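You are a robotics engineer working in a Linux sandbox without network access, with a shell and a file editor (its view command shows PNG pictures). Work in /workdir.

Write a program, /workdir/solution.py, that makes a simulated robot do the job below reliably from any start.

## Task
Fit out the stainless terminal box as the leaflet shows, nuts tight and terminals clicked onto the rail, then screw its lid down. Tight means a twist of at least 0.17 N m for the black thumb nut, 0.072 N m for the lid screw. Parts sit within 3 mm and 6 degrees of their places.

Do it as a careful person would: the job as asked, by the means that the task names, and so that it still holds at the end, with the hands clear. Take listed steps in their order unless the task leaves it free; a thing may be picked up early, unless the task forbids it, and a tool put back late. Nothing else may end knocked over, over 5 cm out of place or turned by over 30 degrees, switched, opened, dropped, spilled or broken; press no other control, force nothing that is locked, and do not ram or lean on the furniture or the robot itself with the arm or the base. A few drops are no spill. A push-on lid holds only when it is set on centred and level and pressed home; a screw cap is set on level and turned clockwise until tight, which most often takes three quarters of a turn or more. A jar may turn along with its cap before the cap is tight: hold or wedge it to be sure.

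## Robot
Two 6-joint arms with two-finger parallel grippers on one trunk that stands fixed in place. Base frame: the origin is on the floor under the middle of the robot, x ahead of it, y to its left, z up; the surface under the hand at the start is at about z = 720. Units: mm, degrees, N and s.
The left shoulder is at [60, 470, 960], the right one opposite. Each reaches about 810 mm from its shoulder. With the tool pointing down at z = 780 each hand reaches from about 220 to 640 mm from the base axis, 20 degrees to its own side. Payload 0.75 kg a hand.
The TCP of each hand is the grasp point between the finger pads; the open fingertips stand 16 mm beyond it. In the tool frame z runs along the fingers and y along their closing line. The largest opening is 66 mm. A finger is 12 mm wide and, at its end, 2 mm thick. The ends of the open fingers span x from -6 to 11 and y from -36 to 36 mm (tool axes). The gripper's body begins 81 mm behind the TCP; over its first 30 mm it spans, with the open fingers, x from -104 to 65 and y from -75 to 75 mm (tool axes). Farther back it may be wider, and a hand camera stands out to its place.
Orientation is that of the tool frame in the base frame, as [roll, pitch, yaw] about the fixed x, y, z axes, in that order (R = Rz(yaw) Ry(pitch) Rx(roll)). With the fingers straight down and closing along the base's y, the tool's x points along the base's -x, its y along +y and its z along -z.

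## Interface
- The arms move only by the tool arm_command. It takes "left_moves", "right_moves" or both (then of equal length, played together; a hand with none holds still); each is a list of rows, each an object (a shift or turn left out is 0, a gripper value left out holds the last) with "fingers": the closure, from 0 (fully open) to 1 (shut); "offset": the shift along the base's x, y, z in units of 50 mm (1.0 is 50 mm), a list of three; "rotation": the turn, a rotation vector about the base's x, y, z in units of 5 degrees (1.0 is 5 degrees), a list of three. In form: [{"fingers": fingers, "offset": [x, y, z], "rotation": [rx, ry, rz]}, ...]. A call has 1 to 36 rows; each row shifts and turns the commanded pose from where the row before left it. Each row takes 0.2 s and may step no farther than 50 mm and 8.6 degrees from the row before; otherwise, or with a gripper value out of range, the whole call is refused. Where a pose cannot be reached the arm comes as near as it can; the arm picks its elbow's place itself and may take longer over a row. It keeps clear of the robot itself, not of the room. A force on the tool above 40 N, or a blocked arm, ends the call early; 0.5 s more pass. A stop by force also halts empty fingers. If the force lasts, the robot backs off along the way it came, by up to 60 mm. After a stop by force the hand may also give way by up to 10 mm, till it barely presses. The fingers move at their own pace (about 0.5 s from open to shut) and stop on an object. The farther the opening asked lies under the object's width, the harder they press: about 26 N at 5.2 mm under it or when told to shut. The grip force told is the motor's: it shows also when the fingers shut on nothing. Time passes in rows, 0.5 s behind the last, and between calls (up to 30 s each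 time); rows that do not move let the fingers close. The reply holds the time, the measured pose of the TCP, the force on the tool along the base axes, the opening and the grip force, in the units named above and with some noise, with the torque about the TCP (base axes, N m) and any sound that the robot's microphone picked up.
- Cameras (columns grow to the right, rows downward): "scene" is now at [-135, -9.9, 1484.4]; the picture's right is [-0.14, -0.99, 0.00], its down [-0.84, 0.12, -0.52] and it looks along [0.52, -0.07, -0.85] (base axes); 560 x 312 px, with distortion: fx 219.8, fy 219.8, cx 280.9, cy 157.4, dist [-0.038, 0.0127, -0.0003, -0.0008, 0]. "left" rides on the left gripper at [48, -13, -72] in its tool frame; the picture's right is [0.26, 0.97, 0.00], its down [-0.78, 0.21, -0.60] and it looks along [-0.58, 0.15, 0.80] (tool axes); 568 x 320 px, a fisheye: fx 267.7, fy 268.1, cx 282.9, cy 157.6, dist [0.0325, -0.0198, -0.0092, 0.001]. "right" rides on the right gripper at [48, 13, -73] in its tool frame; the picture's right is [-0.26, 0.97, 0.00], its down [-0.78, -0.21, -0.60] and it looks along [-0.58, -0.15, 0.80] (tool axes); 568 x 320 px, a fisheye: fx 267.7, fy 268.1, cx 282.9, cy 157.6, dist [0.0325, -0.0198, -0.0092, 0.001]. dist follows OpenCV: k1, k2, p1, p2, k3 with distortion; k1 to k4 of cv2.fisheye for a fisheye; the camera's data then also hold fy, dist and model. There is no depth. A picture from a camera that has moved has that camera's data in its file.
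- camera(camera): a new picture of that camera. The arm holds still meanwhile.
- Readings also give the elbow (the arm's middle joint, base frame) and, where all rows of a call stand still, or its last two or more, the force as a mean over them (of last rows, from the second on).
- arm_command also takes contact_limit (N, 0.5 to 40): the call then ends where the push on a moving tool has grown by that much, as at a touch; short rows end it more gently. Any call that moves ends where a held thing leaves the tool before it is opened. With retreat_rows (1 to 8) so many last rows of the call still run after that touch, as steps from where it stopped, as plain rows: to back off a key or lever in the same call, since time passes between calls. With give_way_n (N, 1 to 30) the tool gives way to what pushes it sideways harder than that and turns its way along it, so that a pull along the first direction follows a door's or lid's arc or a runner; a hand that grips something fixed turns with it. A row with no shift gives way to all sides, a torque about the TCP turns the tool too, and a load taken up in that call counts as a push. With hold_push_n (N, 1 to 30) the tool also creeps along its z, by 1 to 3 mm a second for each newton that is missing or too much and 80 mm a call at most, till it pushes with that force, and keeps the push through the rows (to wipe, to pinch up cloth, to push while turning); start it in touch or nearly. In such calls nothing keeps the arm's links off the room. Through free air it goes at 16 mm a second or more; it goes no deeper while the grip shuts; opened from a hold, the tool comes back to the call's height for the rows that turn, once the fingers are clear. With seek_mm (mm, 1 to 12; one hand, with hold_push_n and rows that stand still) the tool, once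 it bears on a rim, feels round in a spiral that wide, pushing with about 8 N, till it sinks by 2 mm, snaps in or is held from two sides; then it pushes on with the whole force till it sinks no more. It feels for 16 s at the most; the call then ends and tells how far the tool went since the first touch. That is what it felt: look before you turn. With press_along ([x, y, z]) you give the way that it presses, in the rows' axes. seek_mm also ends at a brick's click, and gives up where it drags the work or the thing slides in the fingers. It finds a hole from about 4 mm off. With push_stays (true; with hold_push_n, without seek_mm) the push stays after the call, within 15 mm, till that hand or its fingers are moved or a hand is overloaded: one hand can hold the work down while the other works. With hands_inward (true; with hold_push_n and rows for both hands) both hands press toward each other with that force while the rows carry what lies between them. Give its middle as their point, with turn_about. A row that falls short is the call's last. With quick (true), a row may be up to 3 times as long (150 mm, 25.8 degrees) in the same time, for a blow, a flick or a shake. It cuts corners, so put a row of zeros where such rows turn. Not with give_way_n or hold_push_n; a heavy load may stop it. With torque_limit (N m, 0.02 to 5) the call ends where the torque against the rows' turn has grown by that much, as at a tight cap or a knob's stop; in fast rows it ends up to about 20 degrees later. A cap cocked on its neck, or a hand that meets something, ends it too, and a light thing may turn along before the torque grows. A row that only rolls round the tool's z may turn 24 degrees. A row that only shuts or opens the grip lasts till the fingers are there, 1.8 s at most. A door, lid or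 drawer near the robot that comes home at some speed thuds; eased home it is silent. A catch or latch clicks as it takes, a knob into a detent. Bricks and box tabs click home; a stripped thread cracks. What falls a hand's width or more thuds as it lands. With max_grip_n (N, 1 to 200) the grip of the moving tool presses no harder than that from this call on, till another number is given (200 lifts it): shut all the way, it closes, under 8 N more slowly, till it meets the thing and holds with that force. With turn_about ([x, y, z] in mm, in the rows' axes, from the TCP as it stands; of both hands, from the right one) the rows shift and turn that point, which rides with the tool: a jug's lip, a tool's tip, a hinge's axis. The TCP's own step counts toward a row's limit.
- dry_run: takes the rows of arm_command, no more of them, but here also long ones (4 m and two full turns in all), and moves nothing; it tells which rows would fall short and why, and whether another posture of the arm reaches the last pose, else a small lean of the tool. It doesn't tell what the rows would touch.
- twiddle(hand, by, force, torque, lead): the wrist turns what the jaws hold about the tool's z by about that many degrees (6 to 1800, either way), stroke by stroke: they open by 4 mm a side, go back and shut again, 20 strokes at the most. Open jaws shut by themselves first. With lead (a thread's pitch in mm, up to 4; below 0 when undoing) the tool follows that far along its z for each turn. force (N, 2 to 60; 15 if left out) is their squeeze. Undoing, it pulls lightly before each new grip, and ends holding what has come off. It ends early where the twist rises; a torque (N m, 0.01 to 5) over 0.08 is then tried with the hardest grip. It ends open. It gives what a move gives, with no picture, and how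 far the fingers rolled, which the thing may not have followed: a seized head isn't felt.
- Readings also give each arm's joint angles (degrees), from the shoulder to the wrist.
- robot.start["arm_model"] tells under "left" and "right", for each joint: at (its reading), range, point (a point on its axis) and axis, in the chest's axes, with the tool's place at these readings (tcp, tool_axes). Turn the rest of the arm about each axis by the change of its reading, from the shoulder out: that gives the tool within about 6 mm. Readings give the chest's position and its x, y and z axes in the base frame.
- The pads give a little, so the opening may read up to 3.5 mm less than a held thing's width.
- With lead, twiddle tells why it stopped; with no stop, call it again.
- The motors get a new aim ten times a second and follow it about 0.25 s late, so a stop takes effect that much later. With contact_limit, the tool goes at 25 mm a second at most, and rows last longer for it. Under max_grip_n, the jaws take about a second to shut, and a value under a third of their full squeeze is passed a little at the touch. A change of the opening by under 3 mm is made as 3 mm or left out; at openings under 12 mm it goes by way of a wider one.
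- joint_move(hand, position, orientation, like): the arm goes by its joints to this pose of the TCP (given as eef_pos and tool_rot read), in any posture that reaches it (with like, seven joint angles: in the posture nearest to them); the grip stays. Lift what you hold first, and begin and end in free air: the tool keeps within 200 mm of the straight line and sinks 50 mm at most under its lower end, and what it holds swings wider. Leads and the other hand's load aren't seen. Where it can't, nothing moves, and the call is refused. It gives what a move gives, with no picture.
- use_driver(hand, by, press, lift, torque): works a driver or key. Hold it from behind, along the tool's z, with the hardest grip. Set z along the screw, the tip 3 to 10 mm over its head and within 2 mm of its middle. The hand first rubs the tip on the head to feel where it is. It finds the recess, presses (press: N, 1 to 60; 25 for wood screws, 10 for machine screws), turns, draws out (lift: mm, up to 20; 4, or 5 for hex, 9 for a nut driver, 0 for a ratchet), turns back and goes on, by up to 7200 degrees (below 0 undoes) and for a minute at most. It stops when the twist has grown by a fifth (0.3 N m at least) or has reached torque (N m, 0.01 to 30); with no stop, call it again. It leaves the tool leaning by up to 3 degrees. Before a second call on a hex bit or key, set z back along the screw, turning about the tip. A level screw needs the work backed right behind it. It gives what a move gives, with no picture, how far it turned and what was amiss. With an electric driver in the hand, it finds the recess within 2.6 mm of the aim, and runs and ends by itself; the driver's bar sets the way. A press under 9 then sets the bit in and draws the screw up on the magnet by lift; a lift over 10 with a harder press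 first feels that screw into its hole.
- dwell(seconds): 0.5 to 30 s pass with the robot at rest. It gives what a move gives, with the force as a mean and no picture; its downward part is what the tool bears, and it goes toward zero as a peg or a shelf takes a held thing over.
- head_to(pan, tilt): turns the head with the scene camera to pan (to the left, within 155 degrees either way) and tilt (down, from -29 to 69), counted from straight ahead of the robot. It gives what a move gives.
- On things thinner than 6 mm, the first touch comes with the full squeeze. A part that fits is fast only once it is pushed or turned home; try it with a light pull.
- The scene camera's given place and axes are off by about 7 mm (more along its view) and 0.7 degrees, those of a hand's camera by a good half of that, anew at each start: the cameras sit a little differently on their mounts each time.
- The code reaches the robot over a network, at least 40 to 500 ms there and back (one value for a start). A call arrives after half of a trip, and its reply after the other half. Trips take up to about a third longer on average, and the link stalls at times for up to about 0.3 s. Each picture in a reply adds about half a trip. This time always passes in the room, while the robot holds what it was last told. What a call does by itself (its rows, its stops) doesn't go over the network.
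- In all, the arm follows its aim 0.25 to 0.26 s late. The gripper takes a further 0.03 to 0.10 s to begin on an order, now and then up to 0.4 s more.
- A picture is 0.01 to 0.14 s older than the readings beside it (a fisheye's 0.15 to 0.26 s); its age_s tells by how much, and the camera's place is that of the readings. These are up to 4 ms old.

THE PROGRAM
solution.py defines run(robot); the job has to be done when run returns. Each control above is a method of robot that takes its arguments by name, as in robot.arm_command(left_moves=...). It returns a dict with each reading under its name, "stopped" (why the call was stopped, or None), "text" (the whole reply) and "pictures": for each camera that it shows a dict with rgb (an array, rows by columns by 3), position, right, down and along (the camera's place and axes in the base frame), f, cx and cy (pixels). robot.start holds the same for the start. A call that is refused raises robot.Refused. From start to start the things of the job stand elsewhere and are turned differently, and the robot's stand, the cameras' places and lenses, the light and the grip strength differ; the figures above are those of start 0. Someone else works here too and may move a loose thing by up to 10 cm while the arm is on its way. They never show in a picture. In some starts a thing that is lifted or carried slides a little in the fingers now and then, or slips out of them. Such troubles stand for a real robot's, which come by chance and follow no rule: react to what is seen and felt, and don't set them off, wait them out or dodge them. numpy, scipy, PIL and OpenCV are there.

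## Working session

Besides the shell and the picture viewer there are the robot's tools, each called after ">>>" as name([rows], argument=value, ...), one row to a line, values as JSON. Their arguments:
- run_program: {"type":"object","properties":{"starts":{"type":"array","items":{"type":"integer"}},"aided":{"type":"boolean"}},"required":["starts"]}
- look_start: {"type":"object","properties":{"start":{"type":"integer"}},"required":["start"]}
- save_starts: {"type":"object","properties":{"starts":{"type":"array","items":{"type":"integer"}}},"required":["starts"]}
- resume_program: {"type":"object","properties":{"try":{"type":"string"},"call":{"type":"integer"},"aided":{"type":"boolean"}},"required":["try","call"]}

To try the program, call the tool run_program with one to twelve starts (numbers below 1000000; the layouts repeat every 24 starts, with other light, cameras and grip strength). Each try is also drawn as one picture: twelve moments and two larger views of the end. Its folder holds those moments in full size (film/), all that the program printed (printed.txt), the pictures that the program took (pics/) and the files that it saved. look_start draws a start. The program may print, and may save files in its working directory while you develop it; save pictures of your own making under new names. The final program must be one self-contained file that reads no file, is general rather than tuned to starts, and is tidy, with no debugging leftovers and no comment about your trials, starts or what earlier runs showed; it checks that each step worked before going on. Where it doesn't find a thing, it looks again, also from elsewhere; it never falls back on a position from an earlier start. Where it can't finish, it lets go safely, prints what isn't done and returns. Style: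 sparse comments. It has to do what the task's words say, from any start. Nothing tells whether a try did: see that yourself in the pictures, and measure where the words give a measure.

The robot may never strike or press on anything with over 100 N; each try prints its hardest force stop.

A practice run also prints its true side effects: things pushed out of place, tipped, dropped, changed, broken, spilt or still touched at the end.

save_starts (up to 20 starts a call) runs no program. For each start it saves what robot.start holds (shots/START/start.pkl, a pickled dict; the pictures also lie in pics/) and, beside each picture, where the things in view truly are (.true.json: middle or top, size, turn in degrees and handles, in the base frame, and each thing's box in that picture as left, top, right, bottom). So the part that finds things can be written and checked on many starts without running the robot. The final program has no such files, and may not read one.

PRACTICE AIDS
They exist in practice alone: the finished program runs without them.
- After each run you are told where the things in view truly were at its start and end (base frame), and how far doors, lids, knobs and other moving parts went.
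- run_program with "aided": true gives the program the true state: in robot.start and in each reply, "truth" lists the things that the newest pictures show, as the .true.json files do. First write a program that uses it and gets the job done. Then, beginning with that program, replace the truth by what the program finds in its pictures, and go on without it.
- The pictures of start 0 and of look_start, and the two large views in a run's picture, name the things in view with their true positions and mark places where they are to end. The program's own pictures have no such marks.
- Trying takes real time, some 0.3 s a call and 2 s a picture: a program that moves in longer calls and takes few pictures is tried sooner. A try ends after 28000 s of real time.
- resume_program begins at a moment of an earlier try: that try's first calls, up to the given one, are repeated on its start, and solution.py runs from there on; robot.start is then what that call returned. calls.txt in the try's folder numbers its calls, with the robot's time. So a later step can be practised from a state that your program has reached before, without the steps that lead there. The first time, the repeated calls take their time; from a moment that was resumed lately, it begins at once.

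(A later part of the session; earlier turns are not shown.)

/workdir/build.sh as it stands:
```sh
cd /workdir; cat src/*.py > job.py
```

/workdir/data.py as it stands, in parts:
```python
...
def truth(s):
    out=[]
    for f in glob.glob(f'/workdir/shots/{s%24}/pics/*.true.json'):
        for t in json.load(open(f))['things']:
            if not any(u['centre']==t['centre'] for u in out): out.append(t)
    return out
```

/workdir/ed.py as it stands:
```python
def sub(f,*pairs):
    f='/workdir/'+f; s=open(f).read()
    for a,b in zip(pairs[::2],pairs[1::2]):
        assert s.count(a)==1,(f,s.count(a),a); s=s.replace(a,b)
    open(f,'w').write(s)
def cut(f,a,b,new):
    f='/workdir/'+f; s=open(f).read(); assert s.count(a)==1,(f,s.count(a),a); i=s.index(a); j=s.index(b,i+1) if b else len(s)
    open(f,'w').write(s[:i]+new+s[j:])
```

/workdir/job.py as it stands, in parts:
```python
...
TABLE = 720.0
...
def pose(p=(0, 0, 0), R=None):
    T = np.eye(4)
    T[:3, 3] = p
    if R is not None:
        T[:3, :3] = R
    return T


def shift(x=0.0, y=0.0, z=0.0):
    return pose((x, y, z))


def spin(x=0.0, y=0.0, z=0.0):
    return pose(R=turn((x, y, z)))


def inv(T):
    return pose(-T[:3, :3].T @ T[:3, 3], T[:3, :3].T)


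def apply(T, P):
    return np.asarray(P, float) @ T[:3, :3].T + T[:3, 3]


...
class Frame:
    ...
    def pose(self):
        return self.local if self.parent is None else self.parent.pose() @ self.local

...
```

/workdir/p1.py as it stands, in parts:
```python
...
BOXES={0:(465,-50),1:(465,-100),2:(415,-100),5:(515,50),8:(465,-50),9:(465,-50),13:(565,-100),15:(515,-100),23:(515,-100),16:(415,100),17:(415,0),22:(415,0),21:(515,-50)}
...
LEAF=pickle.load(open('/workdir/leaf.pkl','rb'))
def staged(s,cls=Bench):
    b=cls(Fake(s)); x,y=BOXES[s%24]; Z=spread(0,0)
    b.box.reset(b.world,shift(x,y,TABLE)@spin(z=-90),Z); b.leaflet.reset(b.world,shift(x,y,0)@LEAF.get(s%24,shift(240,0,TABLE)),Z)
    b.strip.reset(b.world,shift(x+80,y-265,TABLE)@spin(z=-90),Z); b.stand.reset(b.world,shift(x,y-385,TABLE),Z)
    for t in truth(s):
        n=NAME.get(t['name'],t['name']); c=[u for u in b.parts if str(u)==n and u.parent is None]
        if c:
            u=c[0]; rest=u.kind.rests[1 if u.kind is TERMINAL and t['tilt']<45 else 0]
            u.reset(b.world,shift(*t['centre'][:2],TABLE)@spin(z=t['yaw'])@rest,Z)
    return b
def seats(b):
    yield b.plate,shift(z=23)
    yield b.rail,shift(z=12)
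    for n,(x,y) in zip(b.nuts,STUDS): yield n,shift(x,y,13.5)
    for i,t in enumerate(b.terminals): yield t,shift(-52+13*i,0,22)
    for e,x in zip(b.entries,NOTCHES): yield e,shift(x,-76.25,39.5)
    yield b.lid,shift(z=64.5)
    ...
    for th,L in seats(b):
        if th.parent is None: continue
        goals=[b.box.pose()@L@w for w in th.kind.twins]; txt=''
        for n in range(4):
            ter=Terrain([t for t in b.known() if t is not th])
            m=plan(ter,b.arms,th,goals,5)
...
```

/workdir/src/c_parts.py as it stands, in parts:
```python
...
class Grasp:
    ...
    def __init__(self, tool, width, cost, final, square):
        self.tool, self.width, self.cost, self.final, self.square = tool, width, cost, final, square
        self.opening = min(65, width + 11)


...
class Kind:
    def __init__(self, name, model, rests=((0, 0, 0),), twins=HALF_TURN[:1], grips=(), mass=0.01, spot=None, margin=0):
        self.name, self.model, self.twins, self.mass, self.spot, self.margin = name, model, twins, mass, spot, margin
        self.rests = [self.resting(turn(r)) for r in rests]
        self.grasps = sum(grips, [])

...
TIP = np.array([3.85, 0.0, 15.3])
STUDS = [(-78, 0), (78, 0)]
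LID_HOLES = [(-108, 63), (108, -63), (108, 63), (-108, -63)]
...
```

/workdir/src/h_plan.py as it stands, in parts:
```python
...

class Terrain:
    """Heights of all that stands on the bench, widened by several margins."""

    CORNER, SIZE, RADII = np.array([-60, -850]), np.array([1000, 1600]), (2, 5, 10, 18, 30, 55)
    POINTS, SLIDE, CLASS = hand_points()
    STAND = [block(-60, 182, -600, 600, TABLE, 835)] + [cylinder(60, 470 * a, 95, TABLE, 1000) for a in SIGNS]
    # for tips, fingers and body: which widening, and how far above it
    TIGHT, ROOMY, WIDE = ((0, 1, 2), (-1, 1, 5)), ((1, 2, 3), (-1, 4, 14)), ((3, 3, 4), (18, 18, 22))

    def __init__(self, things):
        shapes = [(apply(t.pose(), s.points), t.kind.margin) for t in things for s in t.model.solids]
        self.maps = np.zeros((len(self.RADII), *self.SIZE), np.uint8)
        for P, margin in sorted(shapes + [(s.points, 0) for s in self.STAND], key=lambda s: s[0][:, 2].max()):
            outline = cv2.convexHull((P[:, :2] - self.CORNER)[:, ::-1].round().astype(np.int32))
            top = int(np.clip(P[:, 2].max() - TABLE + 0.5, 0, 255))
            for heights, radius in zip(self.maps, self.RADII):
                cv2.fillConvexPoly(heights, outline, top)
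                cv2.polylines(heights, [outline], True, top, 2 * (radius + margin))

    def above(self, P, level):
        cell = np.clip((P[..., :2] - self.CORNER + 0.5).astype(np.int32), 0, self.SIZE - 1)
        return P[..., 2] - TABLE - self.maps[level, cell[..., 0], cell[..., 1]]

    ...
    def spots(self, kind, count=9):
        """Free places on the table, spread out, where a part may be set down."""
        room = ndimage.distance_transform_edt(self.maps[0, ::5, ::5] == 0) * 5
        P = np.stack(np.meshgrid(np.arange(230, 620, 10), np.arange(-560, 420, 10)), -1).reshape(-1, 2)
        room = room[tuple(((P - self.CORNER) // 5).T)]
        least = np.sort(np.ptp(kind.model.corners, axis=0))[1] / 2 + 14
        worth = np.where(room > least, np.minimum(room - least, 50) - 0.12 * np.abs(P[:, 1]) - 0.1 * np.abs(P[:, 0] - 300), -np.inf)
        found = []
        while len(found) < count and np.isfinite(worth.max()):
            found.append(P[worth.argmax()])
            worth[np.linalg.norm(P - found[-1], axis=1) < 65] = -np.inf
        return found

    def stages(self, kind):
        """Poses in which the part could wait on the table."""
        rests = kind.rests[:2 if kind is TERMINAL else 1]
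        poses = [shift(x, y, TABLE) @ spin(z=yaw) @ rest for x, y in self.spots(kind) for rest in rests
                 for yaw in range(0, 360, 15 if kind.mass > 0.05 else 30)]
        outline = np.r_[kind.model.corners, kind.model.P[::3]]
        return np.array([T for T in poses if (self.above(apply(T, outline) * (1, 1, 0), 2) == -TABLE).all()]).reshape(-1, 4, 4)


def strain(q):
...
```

View /workdir/v/a.png

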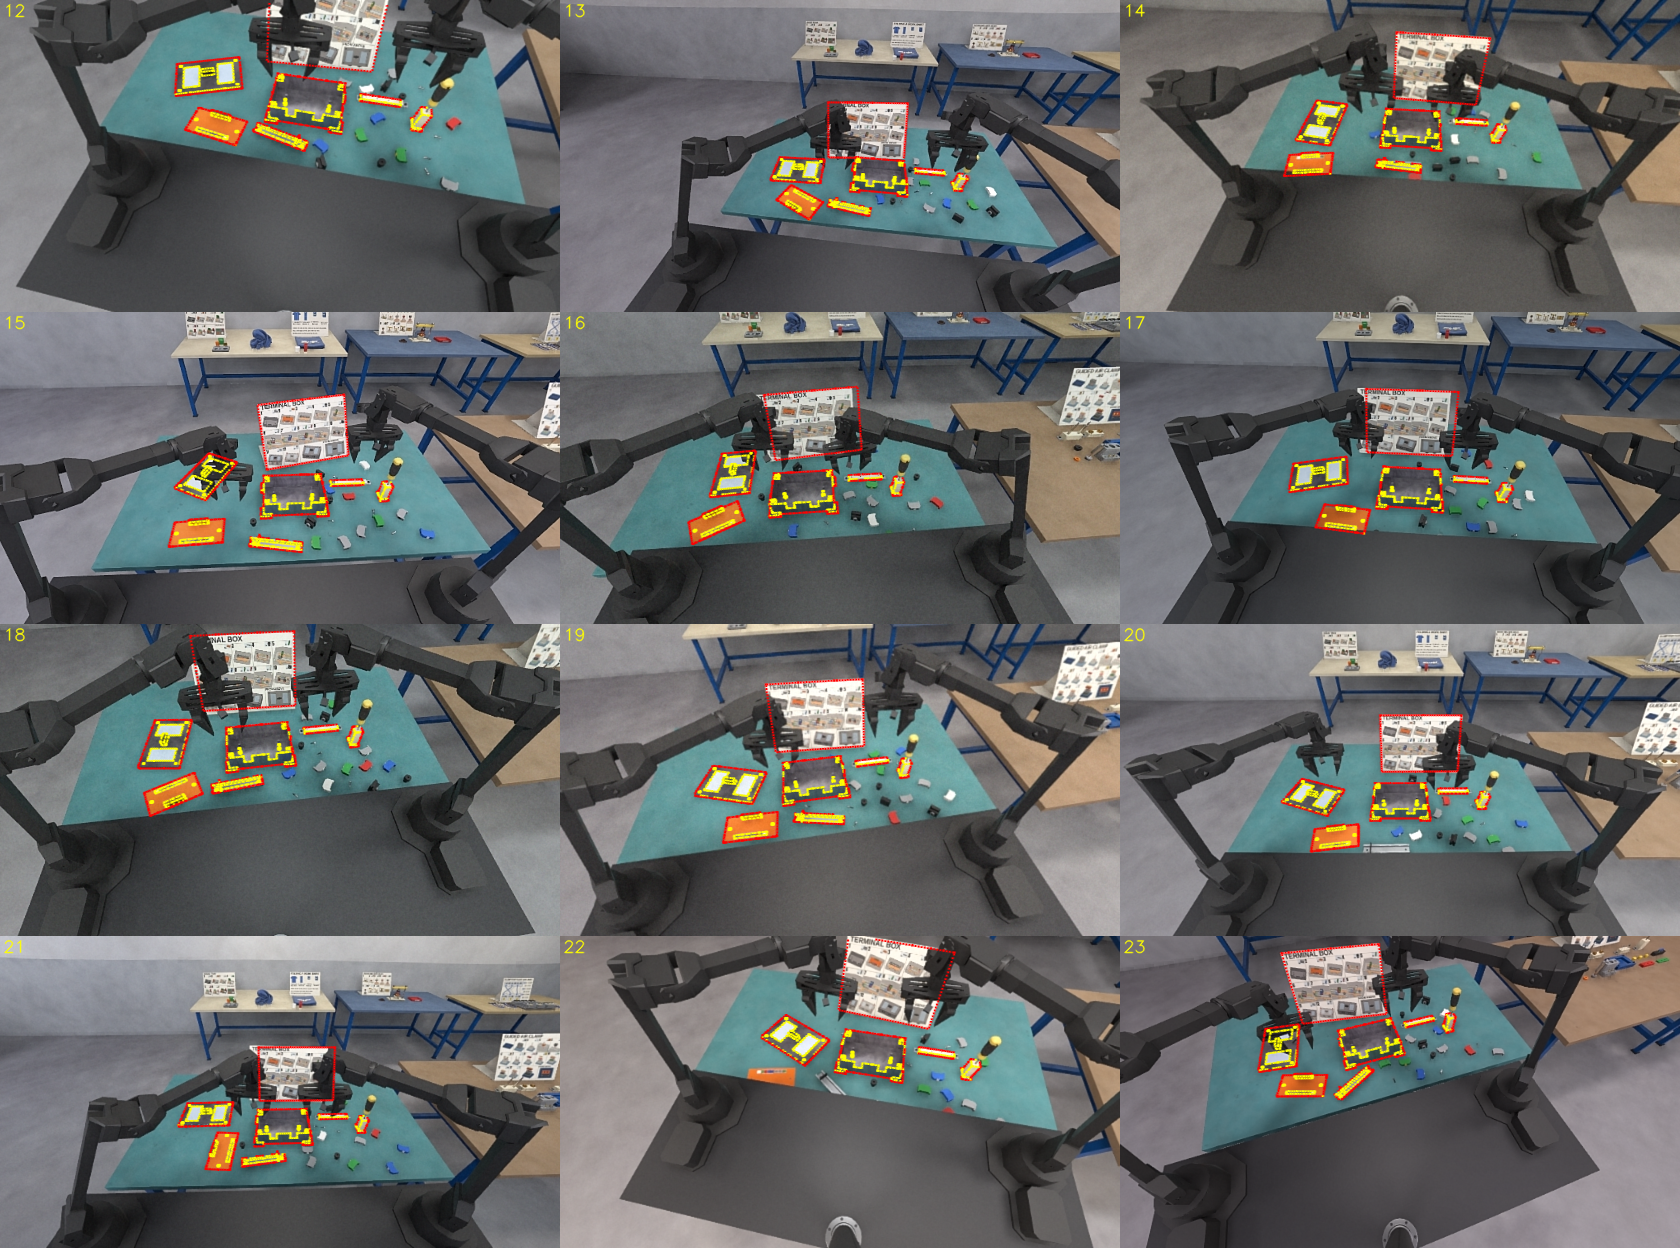

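```bash
cd /workdir && python - <<'EOF'
from ed import *
sub('src/h_plan.py','''    def __init__(self, things):
        shapes =''','''    def __init__(self, things, box):
        self.box = box.pose()
        shapes =''',
'''        P = np.stack(np.meshgrid(np.arange(230, 620, 10), np.arange(-560, 420, 10)), -1).reshape(-1, 2)
        room = room[tuple(((P - self.CORNER) // 5).T)]
        least = np.sort(np.ptp(kind.model.corners, axis=0))[1] / 2 + 14
''','''        least = np.sort(np.ptp(kind.model.corners, axis=0))[1] / 2 + 14
        P = bench_top(self.box, 10, least + 10)[:, :2].astype(int)
        P = P[(P[:, 0] > 230) & (P[:, 0] < 620)]
        room = room[tuple(((P - self.CORNER) // 5).T)]
''',
'''        return np.array([T for T in poses if (self.above(apply(T, outline) * (1, 1, 0), 2) == -TABLE).all()]).reshape(-1, 4, 4)
''','''        return np.array([T for T in poses if (self.above(apply(T, outline) * (1, 1, 0), 2) == -TABLE).all()
                         and apply(inv(self.box) @ T, outline)[:, 1].min() > BENCH[2] - 5]).reshape(-1, 4, 4)
''',
'''class Terrain:''','''def bench_top(box, step, margin):
    """A grid of points on the bench, to which the box is bolted."""
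    x, y = np.meshgrid(np.arange(BENCH[0] + margin, BENCH[1] - margin, step), np.arange(BENCH[2] + margin, BENCH[3] - margin, step))
    return apply(box, np.c_[x.ravel(), y.ravel(), 0 * x.ravel()])


class Terrain:''')
sub('src/c_parts.py','STUDS = [','BENCH = (-520, 600, -265, 290)\nSTUDS = [')
sub('p1.py','if t is not th])','if t is not th],b.box)')
EOF
sh build.sh; export OMP_NUM_THREADS=1; (python p1.py $(seq 0 11) > v/o1 2>&1 &  python p1.py $(seq 12 23) > v/o2 2>&1; wait); cat v/o1 v/o2; python - <<'EOF'
from p1 import *
P=np.array([np.array(t['centre'][:2])-BOXES[s] for s in range(24) for t in truth(s)]); print(P.min(0),P.max(0))
P=np.array([np.array(t['centre'][:2])-BOXES[s] for s in range(24) for t in truth(s) if max(t['size'])<60]); print(P.min(0),P.max(0),np.percentile(P,[2,98],axis=0))
EOF
```

```text
0 17 mouFAIL[332. 290.] | rai[0]R-5>-5 | cabFAIL[613.  12.] | lid[3]L25>25
1 18 mouFAIL[406. 303.] | rai[0]R-5>-5 | whiFAIL[ 710. -394.] | lid[13]L-10>-10 R35>35
2 25 mouFAIL[290. 179.] | rai[10]L-5>-5 R-5>-5 | lid[8]L0>0 L30>30
3 16 mou[6]L5>5 | rai[0]L5>5 | lid[0]L0>0
4 25 mou[6]L5>5 | rai[0]L5>5 | gre[42]R*-45>-45 L-30>-30 L40>-50 L0>0 | blu[35]R*25>25 L-0>-0 L40>-50 L-10>-10 | lid[0]L0>0
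5 23 mouFAIL[368. 368.] | rai[3]L-15>-15 | gre[35]R*30>30 L0>0 L40>-50 L10>10 | lid[1]L15>15
6 21 mou[7]L5>5 | rai[9]L-5>-5 L5>5 | gre[32]R*-25>-25 L0>0 L40>-50 L0>0 | lid[0]L0>0
7 21 mou[6]L5>5 | rai[0]L-5>-5 | gre[38]R*35>35 L0>0 L40>-50 L0>0 | bluFAIL[595. -35.] | whiFAIL[601.  99.] | lid[0]L0>0
8 18 mouFAIL[321. 251.] | rai[0]R0>0 | lid[3]L25>25
9 18 mouFAIL[331. 216.] | rai[0]R-5>-5 | lid[6]L-25>-25
10 23 mou[6]L5>5 | rai[0]L5>5 | whiFAIL[596. -25.] | cab[32]R*20>20 R0>0 | lid[0]L0>0
11 25 mouFAIL[307. 349.] | rai[2]R20>20 | gre[39]R*-35>-35 L30>30 L40>-50 L0>0 | lid[1]L15>15
12 21 mou[6]L5>5 | rai[0]L5>5 | gre[34]R*35>35 R0>0 R40>-50 L0>0 | gre[50]R*-50>-50 L30>30 L40>-50 L0>0 | lid[0]L0>0
13 27 mouFAIL[394. 260.] | rai[3]R20>20 | thu[28]R*20>20 R*0>0 R*0>0 R*0>0 | lidFAIL[585. 316.]
14 21 mouFAIL[269. 423.] | rai[1]L15>15 | gre[32]R*-30>-30 L-0>-0 L40>-50 L10>10 | lid[1]L15>15
15 18 mouFAIL[376. 267.] | rai[0]R-5>-5 | whi[35]R*30>30 L40>-50 R0>0 | lidFAIL[674. 280.]
16 24 mou[3]L5>5 | rai[15]L-25>-25 L5>5 | gre[35]R*-30>-30 R10>10 L10>10 L40>-50 | blu[36]R*30>30 R-10>-10 R-50>40 | cab[31]L*-5>-5 L10>10 | lid[0]L0>0
17 20 mou[6]L5>5 | rai[13]L-35>-35 L5>5 | gre[31]R*30>30 R10>10 L10>10 L40>-50 | lid[0]L5>5
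18 24 mouFAIL[311. 327.] | rai[2]L15>15 | gre[36]R*35>35 R0>0 R40>-50 R10>10 | lid[1]L15>15
19 21 mouFAIL[303. 251.] | rai[2]R-15>-15 | bluFAIL[596. -99.] | lid[1]L15>15
20 22 mouFAIL[295. 271.] | rai[11]L-5>-5 L15>15 | cabFAIL[620. -63.] | lid[1]L15>15
21 26 mouFAIL[410. 220.] | rai[7]R5>5 R15>15 | gre[40]R*35>35 L40>-50 R-30>-30 | cab[33]R*30>30 L10>10 | lid[8]L40>40
22 17 mouFAIL[249. 375.] | rai[2]L10>10 | thuFAIL[519. -30.] | gre[34]R*35>35 R-50>40 R10>10 | lid[0]L5>5
23 20 mouFAIL[409. 221.] | rai[0]R5>5 | whi[34]R*20>20 R0>0 R40>-50 R0>0 | cab[31]R*35>35 R0>0 | lidFAIL[651. 298.]
[-253. -570.] [257. 427.]
[-253. -570.] [257. 184.] [[-227.   -534.78]
 [ 219.14  145.64]]
```

```bash
cd /workdir && python - <<'EOF'
from ed import *
sub('src/h_plan.py','bench_top(self.box, 10, least + 10)','bench_top(self.box, 10, 50)',
''' == -TABLE).all()
                         and apply(inv(self.box) @ T, outline)[:, 1].min() > BENCH[2] - 5]).reshape(-1, 4, 4)''',''' == -TABLE).all()]).reshape(-1, 4, 4)''')
sub('p1.py',"yield b.plate,shift(z=23)","yield b.plate,shift(z=22)@spin(x=7)","if th.parent is None: continue","if th.parent is None: continue\n        if BIG and th.kind.mass<.05: th.local=b.box.pose()@L; continue","def staged","import os; BIG=os.environ.get('BIG')\ndef staged")
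EOF
sh build.sh; export OMP_NUM_THREADS=1 BIG=1; (python p1.py $(seq 0 11) > v/o1 2>&1 &  python p1.py $(seq 12 23) > v/o2 2>&1; wait); cat v/o1 v/o2
```

```text
0 1 mou[8]L30>30 | rai[0]R-5>-5 | lid[3]L25>25
1 2 mouFAIL[406. 303.] | rai[0]R-5>-5 | lid[7]L-10>-10 R0>0
2 3 mou[8]L35>35 | rai[11]L-5>-5 R-15>-15 | lid[8]L0>0 L30>30
3 0 mou[1]L5>5 | rai[0]L5>5 | lid[0]L0>0
4 0 mou[0]L5>5 | rai[0]L5>5 | lid[0]L0>0
5 0 mou[2]L15>15 | rai[3]L-15>-15 | lid[1]L15>15
6 1 mou[1]L5>5 | rai[9]L-5>-5 L5>5 | lid[0]L0>0
7 0 mou[1]L5>5 | rai[0]L-5>-5 | lid[0]L0>0
8 1 mou[11]L30>30 | rai[0]R0>0 | lid[3]L25>25
9 1 mou[8]L25>25 | rai[0]R-5>-5 | lid[6]L0>0 R0>0
10 0 mou[0]L5>5 | rai[0]L5>5 | lid[0]L0>0
11 0 mou[2]L15>15 | rai[2]R20>20 | lid[1]L15>15
12 0 mou[0]L5>5 | rai[0]L5>5 | lid[0]L0>0
13 1 mouFAIL[394. 260.] | rai[3]R20>20 | lid[7]L0>0 R20>20
14 0 mouFAIL[269. 423.] | rai[1]L15>15 | lid[1]L15>15
15 3 mou[15]L0>0 R35>35 | rai[0]R-5>-5 | lid[7]L-20>-20 R5>5
16 1 mou[0]L5>5 | rai[15]L-25>-25 L10>10 | lid[0]L0>0
17 1 mou[1]L5>5 | rai[13]L-35>-35 L5>5 | lid[0]L5>5
18 0 mou[1]L15>15 | rai[2]L15>15 | lid[1]L15>15
19 0 mou[2]L15>15 | rai[2]R-15>-15 | lid[1]L15>15
20 1 mou[3]L15>15 | rai[11]L-5>-5 L15>15 | lid[1]L15>15
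21 3 mouFAIL[410. 220.] | rai[6]L0>0 R15>15 | lid[7]L10>10 R15>15
22 0 mouFAIL[249. 375.] | rai[2]L10>10 | lid[0]L5>5
23 2 mou[18]L0>0 R35>35 | rai[0]R5>5 | lid[7]L-15>-15 R5>5
```

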